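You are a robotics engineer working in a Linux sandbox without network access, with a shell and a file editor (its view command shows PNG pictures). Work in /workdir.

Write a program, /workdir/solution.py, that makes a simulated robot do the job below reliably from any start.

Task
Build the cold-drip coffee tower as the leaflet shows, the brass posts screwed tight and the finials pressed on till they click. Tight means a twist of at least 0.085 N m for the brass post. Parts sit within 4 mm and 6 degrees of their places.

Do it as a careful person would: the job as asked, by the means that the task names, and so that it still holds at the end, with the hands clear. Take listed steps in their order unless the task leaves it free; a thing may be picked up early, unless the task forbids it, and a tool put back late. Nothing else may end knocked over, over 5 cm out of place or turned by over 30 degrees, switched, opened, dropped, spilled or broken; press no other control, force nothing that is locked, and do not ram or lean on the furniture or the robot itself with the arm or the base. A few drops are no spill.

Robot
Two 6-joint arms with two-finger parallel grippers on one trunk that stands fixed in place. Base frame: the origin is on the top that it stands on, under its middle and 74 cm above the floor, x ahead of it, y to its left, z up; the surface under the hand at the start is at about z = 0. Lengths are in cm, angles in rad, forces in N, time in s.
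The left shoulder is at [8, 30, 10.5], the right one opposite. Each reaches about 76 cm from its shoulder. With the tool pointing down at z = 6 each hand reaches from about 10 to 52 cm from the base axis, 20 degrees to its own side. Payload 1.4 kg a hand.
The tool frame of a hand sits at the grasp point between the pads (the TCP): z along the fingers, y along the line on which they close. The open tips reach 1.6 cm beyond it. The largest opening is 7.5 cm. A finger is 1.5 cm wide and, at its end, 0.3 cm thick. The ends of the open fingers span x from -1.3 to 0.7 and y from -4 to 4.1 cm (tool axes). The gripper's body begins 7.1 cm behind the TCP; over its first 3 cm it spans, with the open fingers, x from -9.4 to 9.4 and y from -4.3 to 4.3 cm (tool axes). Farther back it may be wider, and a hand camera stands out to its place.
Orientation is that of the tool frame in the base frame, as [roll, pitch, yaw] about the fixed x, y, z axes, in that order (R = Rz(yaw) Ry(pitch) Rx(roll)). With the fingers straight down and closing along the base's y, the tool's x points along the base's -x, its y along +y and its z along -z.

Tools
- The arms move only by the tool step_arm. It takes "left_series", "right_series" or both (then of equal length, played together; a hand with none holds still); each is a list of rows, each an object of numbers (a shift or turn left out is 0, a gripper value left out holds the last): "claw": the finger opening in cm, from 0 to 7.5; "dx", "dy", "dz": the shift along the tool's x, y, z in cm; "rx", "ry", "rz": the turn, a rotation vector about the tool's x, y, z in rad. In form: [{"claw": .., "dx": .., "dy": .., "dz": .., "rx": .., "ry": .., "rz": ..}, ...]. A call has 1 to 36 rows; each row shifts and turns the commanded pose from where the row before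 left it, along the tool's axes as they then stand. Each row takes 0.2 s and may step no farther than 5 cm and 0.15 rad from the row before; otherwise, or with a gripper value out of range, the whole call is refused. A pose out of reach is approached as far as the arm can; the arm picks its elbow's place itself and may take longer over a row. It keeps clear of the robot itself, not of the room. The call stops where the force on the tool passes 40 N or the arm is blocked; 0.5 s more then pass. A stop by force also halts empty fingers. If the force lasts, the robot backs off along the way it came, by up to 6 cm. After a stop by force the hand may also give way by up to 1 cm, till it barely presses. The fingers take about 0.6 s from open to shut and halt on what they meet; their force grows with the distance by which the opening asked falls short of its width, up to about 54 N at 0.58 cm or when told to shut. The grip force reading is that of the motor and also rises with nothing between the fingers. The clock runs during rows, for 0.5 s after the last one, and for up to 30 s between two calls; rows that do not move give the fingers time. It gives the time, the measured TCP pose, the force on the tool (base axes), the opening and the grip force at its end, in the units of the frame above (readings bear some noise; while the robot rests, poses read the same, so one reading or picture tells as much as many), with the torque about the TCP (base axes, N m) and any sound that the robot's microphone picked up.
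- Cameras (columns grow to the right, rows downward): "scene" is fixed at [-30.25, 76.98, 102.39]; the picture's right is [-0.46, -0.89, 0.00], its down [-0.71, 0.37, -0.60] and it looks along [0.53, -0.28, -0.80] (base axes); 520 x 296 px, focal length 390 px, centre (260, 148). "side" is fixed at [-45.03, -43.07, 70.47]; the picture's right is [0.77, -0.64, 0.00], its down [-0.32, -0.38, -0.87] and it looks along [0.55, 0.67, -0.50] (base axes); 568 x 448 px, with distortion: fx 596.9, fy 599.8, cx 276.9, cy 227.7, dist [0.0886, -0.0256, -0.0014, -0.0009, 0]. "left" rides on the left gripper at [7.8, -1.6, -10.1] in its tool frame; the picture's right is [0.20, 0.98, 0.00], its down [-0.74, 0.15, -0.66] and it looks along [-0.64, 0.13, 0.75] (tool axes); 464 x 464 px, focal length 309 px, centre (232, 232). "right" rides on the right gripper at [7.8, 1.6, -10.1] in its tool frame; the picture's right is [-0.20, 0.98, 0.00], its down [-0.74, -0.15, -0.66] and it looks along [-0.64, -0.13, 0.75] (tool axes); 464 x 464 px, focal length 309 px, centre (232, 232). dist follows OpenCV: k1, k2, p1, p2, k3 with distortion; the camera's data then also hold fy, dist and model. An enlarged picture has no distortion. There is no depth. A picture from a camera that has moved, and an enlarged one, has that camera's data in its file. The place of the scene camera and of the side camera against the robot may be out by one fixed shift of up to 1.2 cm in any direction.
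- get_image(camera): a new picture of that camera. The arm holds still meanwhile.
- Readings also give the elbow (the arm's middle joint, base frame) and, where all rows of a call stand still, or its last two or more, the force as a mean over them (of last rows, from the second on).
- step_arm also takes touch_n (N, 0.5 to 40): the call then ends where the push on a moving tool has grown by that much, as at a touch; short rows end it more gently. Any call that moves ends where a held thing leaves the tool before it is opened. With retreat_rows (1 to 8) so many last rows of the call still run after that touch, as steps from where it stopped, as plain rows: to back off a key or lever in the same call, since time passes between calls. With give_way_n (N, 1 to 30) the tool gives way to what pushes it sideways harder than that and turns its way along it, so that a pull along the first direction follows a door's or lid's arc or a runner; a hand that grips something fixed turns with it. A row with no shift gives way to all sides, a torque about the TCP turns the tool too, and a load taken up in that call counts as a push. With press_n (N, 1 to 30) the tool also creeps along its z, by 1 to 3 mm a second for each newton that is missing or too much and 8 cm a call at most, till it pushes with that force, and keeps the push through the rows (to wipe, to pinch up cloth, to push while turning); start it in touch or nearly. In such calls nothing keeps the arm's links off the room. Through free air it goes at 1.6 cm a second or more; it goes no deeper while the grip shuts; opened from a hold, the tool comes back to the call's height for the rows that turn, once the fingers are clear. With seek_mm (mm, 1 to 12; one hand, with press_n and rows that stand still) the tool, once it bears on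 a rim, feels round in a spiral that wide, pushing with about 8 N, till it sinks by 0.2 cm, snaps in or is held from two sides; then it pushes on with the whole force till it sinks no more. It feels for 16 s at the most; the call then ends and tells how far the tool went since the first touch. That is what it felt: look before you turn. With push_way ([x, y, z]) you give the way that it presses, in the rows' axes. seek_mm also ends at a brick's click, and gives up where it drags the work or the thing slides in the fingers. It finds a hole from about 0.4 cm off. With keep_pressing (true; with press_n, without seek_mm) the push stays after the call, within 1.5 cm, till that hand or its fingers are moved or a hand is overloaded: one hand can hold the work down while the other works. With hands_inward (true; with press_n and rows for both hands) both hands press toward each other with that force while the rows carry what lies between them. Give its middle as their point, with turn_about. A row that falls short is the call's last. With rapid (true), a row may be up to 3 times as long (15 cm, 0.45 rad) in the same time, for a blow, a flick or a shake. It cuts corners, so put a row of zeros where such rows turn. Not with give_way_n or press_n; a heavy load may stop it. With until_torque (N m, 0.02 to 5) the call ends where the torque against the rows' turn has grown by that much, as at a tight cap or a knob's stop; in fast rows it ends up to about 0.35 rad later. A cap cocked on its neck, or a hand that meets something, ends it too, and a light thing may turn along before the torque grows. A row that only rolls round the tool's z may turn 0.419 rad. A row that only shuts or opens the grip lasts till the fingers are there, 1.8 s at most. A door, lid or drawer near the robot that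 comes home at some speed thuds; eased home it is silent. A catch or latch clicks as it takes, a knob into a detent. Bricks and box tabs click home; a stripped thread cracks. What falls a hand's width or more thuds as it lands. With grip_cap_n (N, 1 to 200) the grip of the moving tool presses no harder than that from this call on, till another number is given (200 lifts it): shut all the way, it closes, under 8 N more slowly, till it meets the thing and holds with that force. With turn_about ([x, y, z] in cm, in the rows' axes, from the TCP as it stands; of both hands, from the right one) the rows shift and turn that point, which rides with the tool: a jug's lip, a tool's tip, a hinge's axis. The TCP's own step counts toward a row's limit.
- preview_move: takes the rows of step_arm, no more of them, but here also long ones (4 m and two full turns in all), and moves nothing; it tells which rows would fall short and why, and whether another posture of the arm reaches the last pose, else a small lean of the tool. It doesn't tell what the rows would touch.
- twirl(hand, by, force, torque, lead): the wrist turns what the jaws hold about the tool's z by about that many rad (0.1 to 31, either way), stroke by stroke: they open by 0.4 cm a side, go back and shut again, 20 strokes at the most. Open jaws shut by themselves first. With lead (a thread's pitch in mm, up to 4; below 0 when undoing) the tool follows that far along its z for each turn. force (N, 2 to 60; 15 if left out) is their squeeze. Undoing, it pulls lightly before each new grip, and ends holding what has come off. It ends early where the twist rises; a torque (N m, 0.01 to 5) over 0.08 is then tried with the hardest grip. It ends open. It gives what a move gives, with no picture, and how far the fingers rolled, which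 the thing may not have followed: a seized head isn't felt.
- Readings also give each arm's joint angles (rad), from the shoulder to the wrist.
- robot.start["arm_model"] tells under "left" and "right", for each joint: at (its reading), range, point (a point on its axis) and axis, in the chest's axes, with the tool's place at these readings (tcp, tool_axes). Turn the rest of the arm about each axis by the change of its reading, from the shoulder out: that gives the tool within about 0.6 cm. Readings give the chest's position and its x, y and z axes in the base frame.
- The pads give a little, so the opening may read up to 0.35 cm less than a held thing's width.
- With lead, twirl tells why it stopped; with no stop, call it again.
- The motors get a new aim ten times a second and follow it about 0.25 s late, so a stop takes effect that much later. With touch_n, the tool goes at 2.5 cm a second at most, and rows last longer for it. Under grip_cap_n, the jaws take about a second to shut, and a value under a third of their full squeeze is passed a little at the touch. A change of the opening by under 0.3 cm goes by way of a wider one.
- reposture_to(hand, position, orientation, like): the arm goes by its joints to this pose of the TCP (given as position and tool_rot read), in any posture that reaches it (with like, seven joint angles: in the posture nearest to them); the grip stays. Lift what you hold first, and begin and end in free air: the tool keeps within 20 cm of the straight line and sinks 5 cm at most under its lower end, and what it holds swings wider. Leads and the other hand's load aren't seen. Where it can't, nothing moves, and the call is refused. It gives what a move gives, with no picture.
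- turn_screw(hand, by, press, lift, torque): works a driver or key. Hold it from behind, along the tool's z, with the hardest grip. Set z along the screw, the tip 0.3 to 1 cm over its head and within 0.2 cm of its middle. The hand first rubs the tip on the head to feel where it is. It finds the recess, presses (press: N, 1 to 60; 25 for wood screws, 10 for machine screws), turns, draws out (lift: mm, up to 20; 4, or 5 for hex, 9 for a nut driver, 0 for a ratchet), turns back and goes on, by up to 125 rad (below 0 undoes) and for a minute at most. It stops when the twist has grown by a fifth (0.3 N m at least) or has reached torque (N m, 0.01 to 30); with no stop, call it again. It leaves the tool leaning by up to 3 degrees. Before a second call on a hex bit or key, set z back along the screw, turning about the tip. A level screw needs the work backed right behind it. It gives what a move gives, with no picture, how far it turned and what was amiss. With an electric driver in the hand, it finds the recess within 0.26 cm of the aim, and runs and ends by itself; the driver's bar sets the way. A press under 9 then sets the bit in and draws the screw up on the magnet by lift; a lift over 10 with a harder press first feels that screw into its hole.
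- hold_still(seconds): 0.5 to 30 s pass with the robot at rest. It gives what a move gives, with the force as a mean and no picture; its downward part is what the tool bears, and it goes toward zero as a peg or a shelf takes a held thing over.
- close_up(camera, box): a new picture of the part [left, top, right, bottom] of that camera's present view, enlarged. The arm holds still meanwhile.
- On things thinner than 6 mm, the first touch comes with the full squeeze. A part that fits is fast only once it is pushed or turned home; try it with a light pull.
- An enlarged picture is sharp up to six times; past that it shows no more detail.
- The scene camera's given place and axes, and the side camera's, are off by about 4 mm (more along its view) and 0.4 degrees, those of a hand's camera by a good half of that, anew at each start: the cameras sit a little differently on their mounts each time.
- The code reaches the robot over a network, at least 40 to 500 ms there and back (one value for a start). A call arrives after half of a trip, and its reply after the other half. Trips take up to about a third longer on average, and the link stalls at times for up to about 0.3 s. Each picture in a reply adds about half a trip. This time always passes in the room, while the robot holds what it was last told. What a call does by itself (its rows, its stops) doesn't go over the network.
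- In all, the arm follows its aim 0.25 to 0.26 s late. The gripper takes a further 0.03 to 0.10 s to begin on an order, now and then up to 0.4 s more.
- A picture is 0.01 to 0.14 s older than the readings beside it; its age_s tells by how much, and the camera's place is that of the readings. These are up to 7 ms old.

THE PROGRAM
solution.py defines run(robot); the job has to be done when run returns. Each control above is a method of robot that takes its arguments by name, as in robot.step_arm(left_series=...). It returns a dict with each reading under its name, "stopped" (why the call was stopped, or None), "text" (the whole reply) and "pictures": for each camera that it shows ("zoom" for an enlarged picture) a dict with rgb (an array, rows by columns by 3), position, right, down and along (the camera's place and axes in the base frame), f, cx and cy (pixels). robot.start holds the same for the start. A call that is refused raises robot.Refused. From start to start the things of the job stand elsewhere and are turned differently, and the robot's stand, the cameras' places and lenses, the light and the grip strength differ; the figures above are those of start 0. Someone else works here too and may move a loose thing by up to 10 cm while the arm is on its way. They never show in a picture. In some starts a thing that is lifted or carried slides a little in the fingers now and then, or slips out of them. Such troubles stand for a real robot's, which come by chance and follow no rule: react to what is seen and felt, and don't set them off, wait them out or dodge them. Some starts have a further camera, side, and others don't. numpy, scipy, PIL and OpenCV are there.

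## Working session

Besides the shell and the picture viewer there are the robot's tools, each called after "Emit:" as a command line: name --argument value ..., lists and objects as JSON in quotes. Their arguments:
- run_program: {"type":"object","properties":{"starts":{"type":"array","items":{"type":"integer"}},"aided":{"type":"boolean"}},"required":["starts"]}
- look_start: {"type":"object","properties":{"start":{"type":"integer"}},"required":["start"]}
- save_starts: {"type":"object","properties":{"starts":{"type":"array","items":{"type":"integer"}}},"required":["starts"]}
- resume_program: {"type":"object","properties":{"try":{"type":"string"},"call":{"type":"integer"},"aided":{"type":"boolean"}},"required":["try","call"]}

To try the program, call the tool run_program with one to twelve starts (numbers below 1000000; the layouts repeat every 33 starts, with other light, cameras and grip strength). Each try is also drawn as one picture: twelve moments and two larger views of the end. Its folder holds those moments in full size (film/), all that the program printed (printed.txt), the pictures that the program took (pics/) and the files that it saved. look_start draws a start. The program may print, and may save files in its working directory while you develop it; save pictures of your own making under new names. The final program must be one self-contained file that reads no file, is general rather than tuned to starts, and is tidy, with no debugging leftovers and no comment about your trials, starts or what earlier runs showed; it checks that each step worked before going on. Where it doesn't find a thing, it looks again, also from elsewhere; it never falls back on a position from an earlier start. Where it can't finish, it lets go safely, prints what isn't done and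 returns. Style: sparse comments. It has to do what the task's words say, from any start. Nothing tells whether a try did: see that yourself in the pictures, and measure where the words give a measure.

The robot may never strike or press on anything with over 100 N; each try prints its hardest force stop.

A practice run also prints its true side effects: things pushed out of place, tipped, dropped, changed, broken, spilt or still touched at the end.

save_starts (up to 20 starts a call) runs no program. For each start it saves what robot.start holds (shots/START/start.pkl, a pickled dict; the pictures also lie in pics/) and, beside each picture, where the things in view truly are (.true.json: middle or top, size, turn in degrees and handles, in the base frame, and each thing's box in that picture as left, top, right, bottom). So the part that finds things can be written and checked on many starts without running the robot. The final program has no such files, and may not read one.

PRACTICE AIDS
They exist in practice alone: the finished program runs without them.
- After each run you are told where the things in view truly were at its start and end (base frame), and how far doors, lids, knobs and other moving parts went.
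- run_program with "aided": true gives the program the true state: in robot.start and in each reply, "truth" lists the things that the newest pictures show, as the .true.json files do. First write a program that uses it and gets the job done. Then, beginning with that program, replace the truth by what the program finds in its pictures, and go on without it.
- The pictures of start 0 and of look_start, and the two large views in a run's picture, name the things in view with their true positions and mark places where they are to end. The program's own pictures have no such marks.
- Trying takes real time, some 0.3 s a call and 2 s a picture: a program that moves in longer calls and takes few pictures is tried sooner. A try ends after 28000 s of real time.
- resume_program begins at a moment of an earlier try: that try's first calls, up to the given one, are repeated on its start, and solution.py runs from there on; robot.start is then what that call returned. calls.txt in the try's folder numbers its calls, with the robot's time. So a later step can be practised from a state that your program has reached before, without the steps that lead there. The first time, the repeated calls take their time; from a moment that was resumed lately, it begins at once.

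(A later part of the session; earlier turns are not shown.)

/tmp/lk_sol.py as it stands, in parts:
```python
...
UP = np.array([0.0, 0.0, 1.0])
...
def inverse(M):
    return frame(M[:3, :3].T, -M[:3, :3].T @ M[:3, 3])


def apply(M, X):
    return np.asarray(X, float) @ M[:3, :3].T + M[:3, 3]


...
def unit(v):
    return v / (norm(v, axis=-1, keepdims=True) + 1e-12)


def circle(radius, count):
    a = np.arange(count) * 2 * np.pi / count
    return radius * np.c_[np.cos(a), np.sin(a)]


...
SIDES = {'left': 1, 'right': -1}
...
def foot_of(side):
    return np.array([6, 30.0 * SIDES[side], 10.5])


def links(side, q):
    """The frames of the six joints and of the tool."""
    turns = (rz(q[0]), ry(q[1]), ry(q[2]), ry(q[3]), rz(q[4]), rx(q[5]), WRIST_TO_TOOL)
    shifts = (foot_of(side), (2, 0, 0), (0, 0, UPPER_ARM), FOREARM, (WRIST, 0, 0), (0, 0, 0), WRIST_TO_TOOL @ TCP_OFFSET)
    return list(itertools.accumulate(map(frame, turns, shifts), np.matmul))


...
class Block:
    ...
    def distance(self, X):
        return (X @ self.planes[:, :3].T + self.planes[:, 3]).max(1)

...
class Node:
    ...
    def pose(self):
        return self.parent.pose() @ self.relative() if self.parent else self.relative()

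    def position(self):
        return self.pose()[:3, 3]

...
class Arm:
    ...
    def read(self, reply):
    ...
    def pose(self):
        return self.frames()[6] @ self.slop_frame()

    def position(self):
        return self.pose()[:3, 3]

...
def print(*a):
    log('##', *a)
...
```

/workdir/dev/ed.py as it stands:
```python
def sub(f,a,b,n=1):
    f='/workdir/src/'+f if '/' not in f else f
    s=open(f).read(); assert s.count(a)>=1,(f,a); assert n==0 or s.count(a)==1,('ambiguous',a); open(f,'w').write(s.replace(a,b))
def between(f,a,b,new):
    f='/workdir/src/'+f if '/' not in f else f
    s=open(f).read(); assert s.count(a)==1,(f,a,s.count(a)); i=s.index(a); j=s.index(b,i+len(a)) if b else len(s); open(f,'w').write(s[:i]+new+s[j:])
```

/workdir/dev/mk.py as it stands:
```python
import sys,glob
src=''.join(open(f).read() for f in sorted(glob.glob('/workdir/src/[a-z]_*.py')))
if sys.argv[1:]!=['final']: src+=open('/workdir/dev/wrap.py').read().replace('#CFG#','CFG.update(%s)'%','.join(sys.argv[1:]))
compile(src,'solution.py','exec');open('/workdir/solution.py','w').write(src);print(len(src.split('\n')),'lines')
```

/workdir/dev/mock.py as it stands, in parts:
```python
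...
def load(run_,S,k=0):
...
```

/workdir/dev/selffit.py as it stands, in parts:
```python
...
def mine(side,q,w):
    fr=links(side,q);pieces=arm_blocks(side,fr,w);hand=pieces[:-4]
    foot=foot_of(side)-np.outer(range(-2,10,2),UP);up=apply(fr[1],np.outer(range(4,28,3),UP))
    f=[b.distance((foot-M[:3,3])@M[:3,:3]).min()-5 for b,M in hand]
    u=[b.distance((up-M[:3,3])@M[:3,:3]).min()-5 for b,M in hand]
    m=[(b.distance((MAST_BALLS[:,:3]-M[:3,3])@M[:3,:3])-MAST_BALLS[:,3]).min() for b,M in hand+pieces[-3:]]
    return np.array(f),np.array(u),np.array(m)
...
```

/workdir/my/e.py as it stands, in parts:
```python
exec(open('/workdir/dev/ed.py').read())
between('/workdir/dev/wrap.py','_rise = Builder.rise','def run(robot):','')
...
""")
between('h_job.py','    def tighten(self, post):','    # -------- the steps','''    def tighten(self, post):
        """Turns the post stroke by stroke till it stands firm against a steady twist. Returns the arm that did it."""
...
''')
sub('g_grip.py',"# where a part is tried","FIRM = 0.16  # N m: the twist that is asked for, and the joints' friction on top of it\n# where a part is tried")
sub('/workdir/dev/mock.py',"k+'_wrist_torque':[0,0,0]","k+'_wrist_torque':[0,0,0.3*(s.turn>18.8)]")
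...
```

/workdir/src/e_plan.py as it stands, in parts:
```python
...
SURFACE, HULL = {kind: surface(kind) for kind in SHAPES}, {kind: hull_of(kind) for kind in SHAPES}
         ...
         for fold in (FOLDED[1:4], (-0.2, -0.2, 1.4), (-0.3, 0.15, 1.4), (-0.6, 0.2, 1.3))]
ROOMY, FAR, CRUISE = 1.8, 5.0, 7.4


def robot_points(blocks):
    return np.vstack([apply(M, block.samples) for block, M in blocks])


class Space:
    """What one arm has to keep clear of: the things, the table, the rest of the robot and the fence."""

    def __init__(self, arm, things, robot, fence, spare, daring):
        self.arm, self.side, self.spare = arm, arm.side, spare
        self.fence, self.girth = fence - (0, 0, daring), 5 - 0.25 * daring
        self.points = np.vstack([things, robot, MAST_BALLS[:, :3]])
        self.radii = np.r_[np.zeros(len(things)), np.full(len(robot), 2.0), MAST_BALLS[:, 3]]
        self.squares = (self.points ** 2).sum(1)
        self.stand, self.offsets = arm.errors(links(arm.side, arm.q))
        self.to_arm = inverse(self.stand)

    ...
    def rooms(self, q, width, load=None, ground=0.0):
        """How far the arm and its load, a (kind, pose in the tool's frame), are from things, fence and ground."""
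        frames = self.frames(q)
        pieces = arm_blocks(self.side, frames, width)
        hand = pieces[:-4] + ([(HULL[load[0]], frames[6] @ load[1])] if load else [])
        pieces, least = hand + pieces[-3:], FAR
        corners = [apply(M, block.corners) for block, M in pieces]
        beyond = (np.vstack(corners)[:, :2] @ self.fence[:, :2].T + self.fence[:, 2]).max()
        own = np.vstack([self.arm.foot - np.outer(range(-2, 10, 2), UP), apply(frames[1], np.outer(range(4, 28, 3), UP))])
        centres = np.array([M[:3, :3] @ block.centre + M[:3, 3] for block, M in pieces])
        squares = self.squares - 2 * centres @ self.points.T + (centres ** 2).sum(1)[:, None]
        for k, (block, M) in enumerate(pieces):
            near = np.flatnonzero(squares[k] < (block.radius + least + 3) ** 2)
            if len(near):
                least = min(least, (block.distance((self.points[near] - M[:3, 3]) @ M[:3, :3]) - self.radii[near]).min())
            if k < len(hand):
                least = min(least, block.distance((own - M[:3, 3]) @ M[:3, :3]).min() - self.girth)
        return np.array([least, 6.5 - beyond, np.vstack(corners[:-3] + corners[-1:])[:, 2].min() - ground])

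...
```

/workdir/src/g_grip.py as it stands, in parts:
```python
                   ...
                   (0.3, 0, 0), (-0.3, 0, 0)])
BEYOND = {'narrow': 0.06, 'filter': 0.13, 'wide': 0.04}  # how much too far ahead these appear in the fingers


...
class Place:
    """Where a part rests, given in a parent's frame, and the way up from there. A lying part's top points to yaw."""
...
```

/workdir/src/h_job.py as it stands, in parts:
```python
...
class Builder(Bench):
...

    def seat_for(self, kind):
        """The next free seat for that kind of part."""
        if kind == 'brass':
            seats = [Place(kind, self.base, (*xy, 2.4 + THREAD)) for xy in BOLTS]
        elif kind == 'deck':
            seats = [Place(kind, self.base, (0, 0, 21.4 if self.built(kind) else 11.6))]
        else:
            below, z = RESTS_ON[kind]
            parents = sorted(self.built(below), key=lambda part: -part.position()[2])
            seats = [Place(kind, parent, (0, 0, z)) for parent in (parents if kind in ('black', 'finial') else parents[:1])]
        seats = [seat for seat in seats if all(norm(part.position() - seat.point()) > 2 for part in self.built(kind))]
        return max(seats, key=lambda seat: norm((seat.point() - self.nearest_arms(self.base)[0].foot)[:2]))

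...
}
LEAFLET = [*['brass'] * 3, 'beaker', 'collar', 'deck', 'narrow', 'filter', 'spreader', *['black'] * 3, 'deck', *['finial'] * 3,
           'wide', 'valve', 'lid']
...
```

```bash
cd /workdir && export OMP_NUM_THREADS=1 && cat > /tmp/t2.py <<'E'
__name__='x'
exec(open('/workdir/dev/selffit.py').read())
from scipy.optimize import least_squares
def prep(S):
    out=[]
    for side,q,*_ in S:
        fr=links('left',q*([1,1,1,1,1,1] if side=='left' else [-1,1,1,1,-1,-1]));out.append(np.array(fr))
    return np.array(out)
Bn=[s for s in B if min(v.min() for v in mine(s[0],s[1],7.5)[:2])<mine(s[0],s[1],7.5)[2].min()+1 and not s[3]]
Bm=[s for s in B if s[3] and min(v.min() for v in mine(s[0],s[1],7.5)[:2])>4]
print(len(B),len(Bn),len(Bm))
FB,FO=prep(Bn),prep(OK[::3])
def seg(P,a,b):
    d=b-a;t=np.clip(((P-a[:,None])*d[:,None]).sum(-1)/(d*d).sum(-1)[:,None],0,1)
    return norm(P-a[:,None]-t[...,None]*d[:,None],axis=-1)
def tf(F,p): return F[:,:3,:3]@p+F[:,:3,3]
def dist(x,F,K,parts=False):
    H=x[:4*K].reshape(K,4);y=x[4*K:]
    P=np.einsum('nij,kj->nki',F[:,6,:3,:3],H[:,:3])+F[:,6,None,:3,3]
    n=len(F);I=np.tile(np.eye(4),(n,1,1));I[:,:3,3]=foot_of('left')
    ds=[seg(P,tf(I,y[0:3]),tf(I,y[3:6]))-y[6],seg(P,tf(F[:,0],y[7:10]),tf(F[:,0],y[10:13]))-y[13],seg(P,tf(F[:,1],y[14:17]),tf(F[:,1],y[17:20]))-y[20]]
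    D=np.stack(ds,1)-H[:,3]
    return D if parts else D.reshape(n,-1).min(1)
best=None;rng=np.random.default_rng(0)
for K in (5,7,9):
  best=None
  for it in range(6):
    H0=np.array([(0,4,0,1.5),(0,-4,0,1.5),(-6,4.5,-6,3.5),(-6,-4.5,-6,3.5),(8.7,-1.6,-11,3),(-4.4,0,-14,4),(-2,5,-4,2.5),(-2,-5,-4,2.5),(0,0,-8,4)])[:K]
    x0=np.r_[(H0+rng.normal(size=H0.shape)*[1,1,1,.3]*(it>0)).ravel(),0,0,-10,0,0,-5,5, 0,0,-4,2,0,0,5, 0,0,2,0,0,26,5]
    r=least_squares(lambda x:np.r_[dist(x,FB,K),np.minimum(dist(x,FO,K),0),0.02*(x-x0)],x0,loss='soft_l1',f_scale=0.3,max_nfev=60)
    if best is None or r.cost<best.cost: best=r
  e=dist(best.x,FB,K);print(K,'cost %.1f'%best.cost,np.percentile(e,[0,2,10,50,90,98,100]));print(best.x[:4*K].reshape(K,4));print(best.x[4*K:].reshape(3,7))
  D=dist(best.x,FB,K,True);print(np.bincount(D.reshape(len(D),-1).argmin(1),minlength=3*K).reshape(3,K))
  print('real',dist(best.x,prep(pickle.load(open('/workdir/data/real_refused.pkl','rb'))),K))
E
time python /tmp/t2.py
```

```text
444 352 81
5 cost 7.2 [-0.64 -0.36 -0.17 -0.01  0.3   0.57  1.46]
[[ -2.69   0.83 -14.57   0.56]
 [ -2.33  -2.92  -2.47   0.98]
 [ -4.42   0.06 -16.65   1.06]
 [ -4.59  -1.52 -15.92   0.44]
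 [ -2.64  -1.27 -17.36   0.81]]
[[ -0.    -0.   -10.     0.    -0.    -5.     5.  ]
 [  9.59  -0.96  11.76  11.67  -0.81   2.25   0.1 ]
 [ 13.71  -0.86  -1.94  22.09  -1.07  21.3   -0.05]]
[[  0   0   0   0   0]
 [  1   0  20  15   2]
 [ 19   1 153  33 108]]
real [ 0.35 -0.01  0.14 -0.04 -0.15 -0.15 -0.05  0.09  0.25 -0.04  0.04]
7 cost 3.5 [-0.49 -0.21 -0.1  -0.01  0.16  0.43  1.01]
[[ -0.26   2.24  -0.04   0.89]
 [  0.05  -4.05  -9.44   0.06]
 [ -4.74   2.53  -7.67   2.65]
 [ -4.38  -0.01 -23.78  11.12]
 [  1.28  -0.71 -25.18   5.44]
 [ -2.8    1.02  -8.96   3.13]
 [  1.2    4.99  -8.57  -0.19]]
[[-7.06  2.34 -9.94  0.57  2.56 -4.9   3.11]
 [ 0.78 -3.16 -4.41  2.93 -2.17 -1.72  2.22]
 [-1.98  6.79 25.5  -0.95 -9.68 27.02 15.26]]
[[  0   0   0   0   0   0   0]
 [  0   0   0   1   0   0   0]
 [  0   0   0 326  25   0   0]]
real [ 0.14 -0.09 -0.06 -0.08 -0.06 -0.05 -0.05  0.18  0.1  -0.12 -0.02]
9 cost 9.8 [-1.29 -0.51 -0.3  -0.01  0.37  0.66  1.16]
[[ -0.18   3.82   0.14   2.28]
 [ -0.03  -4.19  -0.77   2.06]
 [ -5.9    5.85  -5.72   2.27]
 [ -8.41  -6.72  -5.68   1.48]
 [  9.    -1.85 -10.61   2.53]
 [ -4.66  -0.61 -16.27   4.09]
 [ -0.35   5.09  -5.29   2.81]
 [  0.15  -5.74  -5.29   2.07]
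 [ -4.25  -5.34  -3.4    1.78]]
[[-0.09  7.06 -6.83  0.17 -7.5  -7.19  3.09]
 [-0.17 -0.02 -3.92  1.02  0.33 -1.88  3.12]
 [-0.94 -0.12 -0.44 -3.97  2.71 25.54  4.15]]
[[31 27  6  6 11  0  9  9  6]
 [ 0  0  0  0  0  0  0  0  0]
 [16 14 20  8 93  0 54 34  8]]
real [-0.15 -1.66 -1.33 -1.43 -0.01  0.08 -0.99 -1.67 -1.73  0.15  0.04]
real	2m23.845s
user	2m23.609s
sys	0m0.160s
```

```bash
cd /workdir && export OMP_NUM_THREADS=1 && cat > /tmp/t3.py <<'E'
__name__='x'
exec(open('/workdir/dev/selffit.py').read())
im=np.full((700,1400,3),255,np.uint8)
def P(q,k=0,j=3): return int(k*700+ (q[2]+0.2)/1.8*700), int(700-(q[j]+1.6)/3.2*700)
for k,j in ((0,3),(1,1)):
    for s,q,w in OK: cv2.circle(im,P(q,k,j),1,(0,180,0),-1)
    for s,q,w,m in B:
        near=mine(s,q,7.5)[2].min()<1.5
        cv2.circle(im,P(q,k,j),3,(200,120,0) if near else (0,0,int(255*(1-abs(q[4])/1.4))),-1)
    for v in np.arange(-1.5,1.6,.5):
        q=np.full(6,v);q[2]=-0.2;cv2.putText(im,'q%d=%.1f'%(j,v),P(q,k,j),0,.45,0)
        q=np.full(6,-1.55);q[2]=v;cv2.putText(im,'|%.1f'%v,P(q,k,j),0,.45,0) if v>-0.1 else 0
cv2.imwrite('/workdir/my/self.png',im)
E
python /tmp/t3.py
```

```text
(no output)
```

View /workdir/my/self.png

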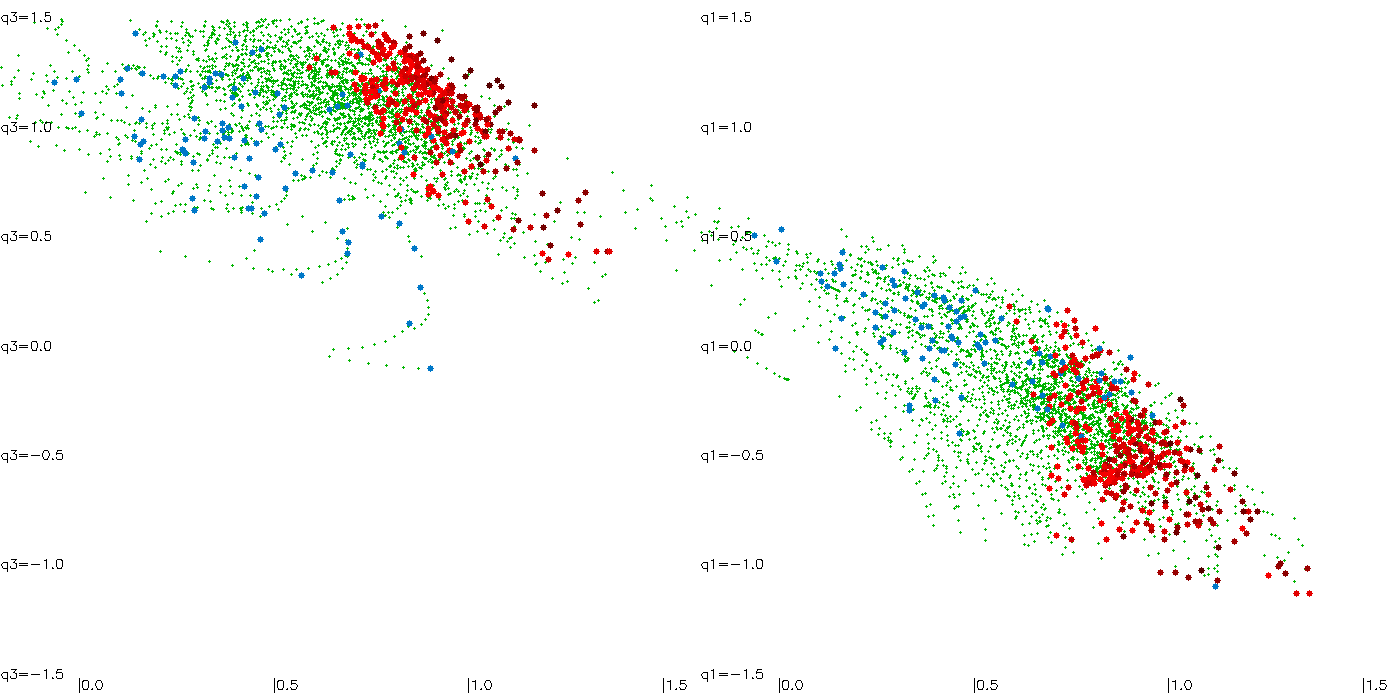

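```bash
cd /workdir && export OMP_NUM_THREADS=1 && cat > /tmp/t4.py <<'E'
__name__='x'
exec(open('/workdir/dev/selffit.py').read())
from scipy.optimize import least_squares
def prep(S):
    return np.array([links('left',q*([1,1,1,1,1,1] if side=='left' else [-1,1,1,1,-1,-1])) for side,q,*_ in S])
Bn=[s for s in B if mine(s[0],s[1],7.5)[2].min()>2.2]
REAL=pickle.load(open('/workdir/data/real_refused.pkl','rb'))
FB,FO,FR=prep(Bn),prep(OK[::4]),prep(REAL);WR=np.array([r[2] for r in REAL])
print(len(Bn),len(FO))
def seg(P,a,b):
    d=b-a;t=np.clip(((P-a[:,None])*d[:,None]).sum(-1)/(d*d).sum(-1)[:,None],0,1)
    return norm(P-a[:,None]-t[...,None]*d[:,None],axis=-1)
def tf(F,p): return F[:,:3,:3]@np.array(p,float)+F[:,:3,3]
NF,NH=int(sys.argv[1]),int(sys.argv[2])
def dist(x,F,w=7.5,parts=False):
    G=x[:4*NF].reshape(NF,4);H=x[4*NF:4*(NF+NH)].reshape(NH,4);y=x[4*(NF+NH):];n=len(F)
    L=np.tile(np.vstack([G,G*[1,-1,1,1],H]),(n,1,1));L[:,:NF,1]+=np.reshape(w,(-1,1))/2;L[:,NF:2*NF,1]-=np.reshape(w,(-1,1))/2
    P=np.einsum('nij,nkj->nki',F[:,6,:3,:3],L[...,:3])+F[:,6,None,:3,3]
    I=np.tile(np.eye(4),(n,1,1));I[:,:3,3]=foot_of('left')
    ds=[seg(P,tf(I,(y[0],-y[1],y[2])),tf(I,(y[0],y[1],y[2])))-y[3],seg(P,tf(I,(0,0,-10)),tf(I,(0,0,y[4])))-y[5],
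        seg(P,tf(F[:,1],(y[6],0,y[7])),tf(F[:,1],(y[8],0,26)))-4.2]
    D=np.stack(ds,1)-L[:,None,:,3]
    return D if parts else D.reshape(n,-1).min(1)
rng=np.random.default_rng(0);best=None
G0=np.array([(0,.2,0,2),(-7,2.3,-5.7,2),(0,1.7,-5.3,2.3),(-3.5,1.5,-4,2)])[:NF];H0=np.array([(9,-1.8,-10.6,2.5),(-8,0,-8,3),(3,-1,-10,2)])[:NH]
x00=np.r_[G0.ravel(),H0.ravel(),0,7.3,-7,3.1,-2,4,-1,-.4,-2]
for it in range(8):
    x0=x00+rng.normal(size=len(x00))*0.6*(it>0)
    r=least_squares(lambda x:np.r_[dist(x,FB),np.minimum(dist(x,FO),0),dist(x,FR,WR)-0.1,0.12*(x-x00)],x0,loss='soft_l1',f_scale=0.3,max_nfev=50)
    if best is None or r.cost<best.cost: best=r
x=best.x;e=dist(x,FB);print('cost %.1f'%best.cost,np.percentile(e,[0,2,10,50,90,98,100]));print(x[:4*(NF+NH)].reshape(-1,4));print(x[4*(NF+NH):])
D=dist(x,FB,parts=True);print(np.bincount(D.reshape(len(D),-1).argmin(1),minlength=3*D.shape[2]).reshape(3,-1))
print('real',dist(x,FR,WR))
E
(python /tmp/t4.py 3 2 > /tmp/o1 &  python /tmp/t4.py 4 3 > /tmp/o2; wait); cat /tmp/o1 /tmp/o2
```

```text
346 755
cost 12.5 [-1.33 -0.55 -0.35 -0.01  0.45  0.85  1.36]
[[ -0.34   0.11  -1.15   2.25]
 [ -5.9    1.75  -5.95   2.34]
 [ -0.29   1.53  -5.58   2.32]
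 [  8.77  -1.92 -10.73   2.34]
 [ -8.     0.    -8.     3.  ]]
[-0.    7.14 -6.67  3.36 -2.    3.75 -0.63 -0.38 -3.27]
[[28  6  6 30  6  9 11  0]
 [ 0  0  0  0  0  0  0  0]
 [18 22 50 16 17 34 93  0]]
real [ 0.02 -0.08  0.05  0.03 -0.02  0.06 -0.09 -0.42 -0.37  0.18  0.23]
346 755
cost 10.0 [-1.49 -0.51 -0.32 -0.02  0.35  0.59  1.19]
[[  0.48   0.49  -0.3    1.92]
 [ -7.81   3.32  -5.59   1.22]
 [ -0.12   1.83  -5.26   2.57]
 [ -2.87  -0.73  -4.87   4.81]
 [  9.23  -2.01 -10.56   2.61]
 [ -7.92   0.33  -7.95   2.82]
 [  2.85  -1.13 -10.72   2.7 ]]
[ 0.    7.16 -6.66  2.86 -2.21  3.   -1.28 -0.35 -4.31]
[[21  3  6 10 24  4 11  8 11  0  1]
 [ 0  0  0  0  0  0  0  0  0  0  0]
 [15 11 49 16 12  8 32 13 90  0  1]]
real [ 0.08  0.11  0.22  0.4   0.11  0.19 -0.14  0.01 -0.28  0.29  0.28]
```

```bash
cd /workdir && export OMP_NUM_THREADS=1 && python - <<'E'
exec(open('/workdir/dev/ed.py').read())
sub('e_plan.py','''ROOMY, FAR, CRUISE = 1.8, 5.0, 7.4

''','''ROOMY, FAR, CRUISE = 1.8, 5.0, 7.4
FINGER_BALLS = np.array([(-0.3, 0.1, -1.15, 2.25), (-5.9, 1.75, -5.95, 2.35), (-0.3, 1.5, -5.6, 2.3)])
FOOT_LINE, UPPER_LINE = np.linspace((0, -7.1, -6.7), (0, 7.1, -6.7), 8), np.linspace((-0.6, 0, -0.4), (-3.3, 0, 26), 14)


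def room_to_self(side, q, width):
    """How far the hand is from where the robot stops it short of its own foot and upper arm."""
    frames, finger = links(side, q), FINGER_BALLS + (0, width / 2, 0, 0)
    balls = np.vstack([finger, finger * (1, -1, 1, 1), (8.8, -1.9 * SIDES[side], -10.7, 2.35)])
    own = np.vstack([foot_of(side) + FOOT_LINE, apply(frames[1], UPPER_LINE)])
    gaps = norm(apply(frames[6], balls[:, :3])[:, None] - own, axis=2) - balls[:, 3:]
    return min(gaps[:, :len(FOOT_LINE)].min() - 3.4, gaps[:, len(FOOT_LINE):].min() - 4.25)

''')
sub('e_plan.py','''        self.fence, self.girth = fence - (0, 0, daring), 5 - 0.25 * daring
''','''        self.fence, self.daring = fence - (0, 0, daring), daring
''')
sub('e_plan.py','''        pieces, least = hand + pieces[-3:], FAR
''','''        pieces, least = hand + pieces[-3:], min(room_to_self(self.side, q, width) - 0.3 + 0.2 * self.daring, FAR)
''')
sub('e_plan.py','''        own = np.vstack([self.arm.foot - np.outer(range(-2, 10, 2), UP), apply(frames[1], np.outer(range(4, 28, 3), UP))])
''','')
sub('e_plan.py','''            if k < len(hand):
                least = min(least, block.distance((own - M[:3, 3]) @ M[:3, :3]).min() - self.girth)
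''','''        if load:
            own = np.vstack([self.arm.foot - np.outer(range(-2, 10, 2), UP), apply(frames[1], np.outer(range(4, 28, 3), UP))])
            least = min(least, HULL[load[0]].distance(apply(inverse(hand[-1][1]), own)).min() - 5)
''')
sub('g_grip.py',"BEYOND = {'narrow': 0.06, 'filter': 0.13, 'wide': 0.04}  # how much too far ahead these appear in the fingers",
 "# how much too far ahead these appear in the fingers\nBEYOND = {'narrow': 0.06, 'filter': 0.13, 'wide': 0.04, 'collar': -0.04, 'lid': -0.05}")
sub('h_job.py','''            seats = [Place(kind, parent, (0, 0, z)) for parent in (parents if kind in ('black', 'finial') else parents[:1])]
''','''            seats = [Place(kind, parent, UP * z + self.inward(parent, z, PLAY.get(kind, 0)))
                     for parent in (parents if kind in ('black', 'finial') else parents[:1])]
''')
sub('h_job.py','''    def seat_for(self, kind):''','''    def inward(self, parent, z, play):
        """The shift that brings a seat towards the tower's axis, so that the offsets of stacked parts do not add up."""
        shift = (self.base.position() - apply(parent.pose(), UP * z)) * [1, 1, 0]
        return min(norm(shift), play) * unit(shift) @ parent.pose()[:3, :3]

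    def seat_for(self, kind):''')
sub('h_job.py','''LEAFLET = [''','''PLAY = dict.fromkeys(('collar', 'narrow', 'spreader', 'wide', 'lid'), 0.07)
LEAFLET = [''')
E
cat dev/mocks.sh; sed -n 1,80p dev/mock.py; ls data/027 data/029
```

```text
#!/bin/bash
# mocks.sh RUN S...
export OMP_NUM_THREADS=1; r=$1; shift
printf "%s\n" "$@" | xargs -P2 -n1 timeout 280 python /workdir/dev/mock.py $r 2>&1 | cut -c1-330
"""kinematic dry run from a survey checkpoint: python dev/mock.py RUN S [S..]"""
import sys,os,subprocess,json,pickle
src=''.join(open(f).read() for f in sorted(__import__('glob').glob('/workdir/src/[a-z]_*.py')))+open('/workdir/dev/wrap.py').read().replace('#CFG#','CFG.update(views=False,pics=999)')
open('/tmp/mock_sol.py','w').write(src);exec(compile(src,'/tmp/mock_sol.py','exec'))
class Refused(Exception): pass
class R:
    Refused=Refused
    def __init__(s,b):
        s.start={};s.t=0;s.b=b
        s.M={k:links(k,a.q)[6] for k,a in b.arms.items()};s.w={k:7.5 for k in SIDES};s.turn=0
        for k,a in b.arms.items(): a.command=a.reading=s.M[k]
    def step_arm(s,**kw):
        out=dict(stopped=None,text='');b=s.b
        for k in SIDES:
            rows=kw.get(k+'_series',[]);assert len(rows)<=36
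            for r in rows:
                d=np.array([r.get(a,0.) for a in('dx','dy','dz','rx','ry','rz')]);assert norm(d[:3])<=5 and norm(d[3:])<=0.15
                if 'until_torque' in kw:
                    s.turn+=norm(d[3:])
                    if s.turn>18.8: out['stopped']='torque';break
                s.M[k]=s.M[k]@frame(rot(d[3:]),d[:3]);s.t+=0.2
                assert slack(joints_for(k,s.M[k]))>-0.03,(k,joints_for(k,s.M[k]))
                if 'claw' in r:
                    s.w[k]=r['claw']
                    if r['claw']==0: s.w[k]=GRIPS[min([p for p in b.parts if p.kind in GRIPS and (p.state=='loose' or p.kind=='brass')],key=lambda p:norm(apply(p.pose(),UP*GRIPS[p.kind][0])-b.arms[k].position())-(4.4 if p.kind=='deck' else 0)).kind][1]
            if b.arms[k].load and b.arms[k].load.kind=='brass': s.turn=0
            q=joints_for(k,s.M[k]);g=SIDES[k]
            out.update({k+'_position':[float(v) for v in s.M[k][:3,3].round(2)],k+'_tool_rot':list(Rotation.from_matrix(s.M[k][:3,:3]).as_euler('xyz')),k+'_width':s.w[k],k+'_joint angles':[-g*q[0],q[1],0,q[2]+np.pi/2,q[3],g*q[4]+np.pi/2,-g*q[5]],k+'_contact_force':[0,0,0],k+'_wrist_torque':[0,0,0.3*(s.turn>18.8)],k+'_finger_force':0})
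        s.t+=0.5;out['time_s']=round(s.t,1)
        return out
    def get_image(s,camera): return dict(pictures={camera:None})
    def close_up(s,camera,box): return dict(pictures={'zoom':None})
def study(b,name,data,wary=False):
    for p in b.parts: p.matched=True
    return {}
Bench.study=study
Builder.press_home=lambda b,arm:None
FRICTION[:]=0;BACKLASH[0]=1e-9
def load(run_,S,k=0):
    b,steps,n=_load(f'/workdir/data/{run_}/{S}/ck{k:02d}.pkl',None);b.clicked=False;b.daring=0
    for a in b.arms.values(): a.refused=[]
    b.decoys=[]
    for p in b.parts: p.homes=[]
    for p in b.parts+[b.rack]:
        if not hasattr(p,"ray"):
            p.ray,p.handled=None,False;p.trusted=p.pose() if p.ever_seen else None
            if p.ever_seen: b.known_free+=list(p.position()[:2]+circle(max(RADIUS[p.kind],4),8))
            if p is b.rack and p.ever_seen: p.state="loose"
    b.robot=Spy(R(b));return b,steps
if __name__=='__main__':
  for S in sys.argv[2:]:
    os.makedirs(f'/tmp/mock{S}',exist_ok=True);os.chdir(f'/tmp/mock{S}');_LOG[0]=None;_T0[0]=time.process_time()
    b,steps=load(sys.argv[1],S)
    try:
        while steps:
            log('STEP',19-len(steps),steps[0]);b.fit(b.seat_for(steps[0]));steps.pop(0)
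        b.leave()
    except Exception: log(traceback.format_exc())
    L=open('log.txt').read()
    _print(S,'left',steps[:1],'calls',b.robot.n,'t',b.robot.t,'cpu %.0f'%(time.process_time()-_T0[0]),'takes',L.count('> take'),sorted(set(l for l in L.split('\n') if l.startswith('##') or 'Error' in l)),flush=True)
data/027:
25
26
27
31
33
34
35
36
37
38
39
40

data/029:
34
36
44
45
46
47
48
50
51
52
74
75
```

```bash
cd /workdir && dev/mocks.sh 029 34 46 48 36 44 45 47 50; dev/mocks.sh 027 25 39
```

```text
34 left [] calls 717 t 981.5 cpu 58 takes 21 []
46 left [] calls 705 t 984.5 cpu 59 takes 21 []
48 left [] calls 704 t 965.2 cpu 48 takes 20 []
36 left [] calls 700 t 984.4 cpu 52 takes 20 []
44 left [] calls 675 t 930.7 cpu 46 takes 19 []
45 left [] calls 690 t 940.6 cpu 49 takes 20 []
47 left [] calls 694 t 961.8 cpu 51 takes 20 []
50 left [] calls 689 t 953.1 cpu 47 takes 20 []
39 left [] calls 672 t 924.4 cpu 57 takes 19 []
25 left [] calls 704 t 965.6 cpu 66 takes 21 []
```

```bash
cd /workdir && rm -rf runs/02[2-6]_* runs/01* && python dev/mk.py calls=1300 pics=420 cpu=800
```

```text
2523 lines
```

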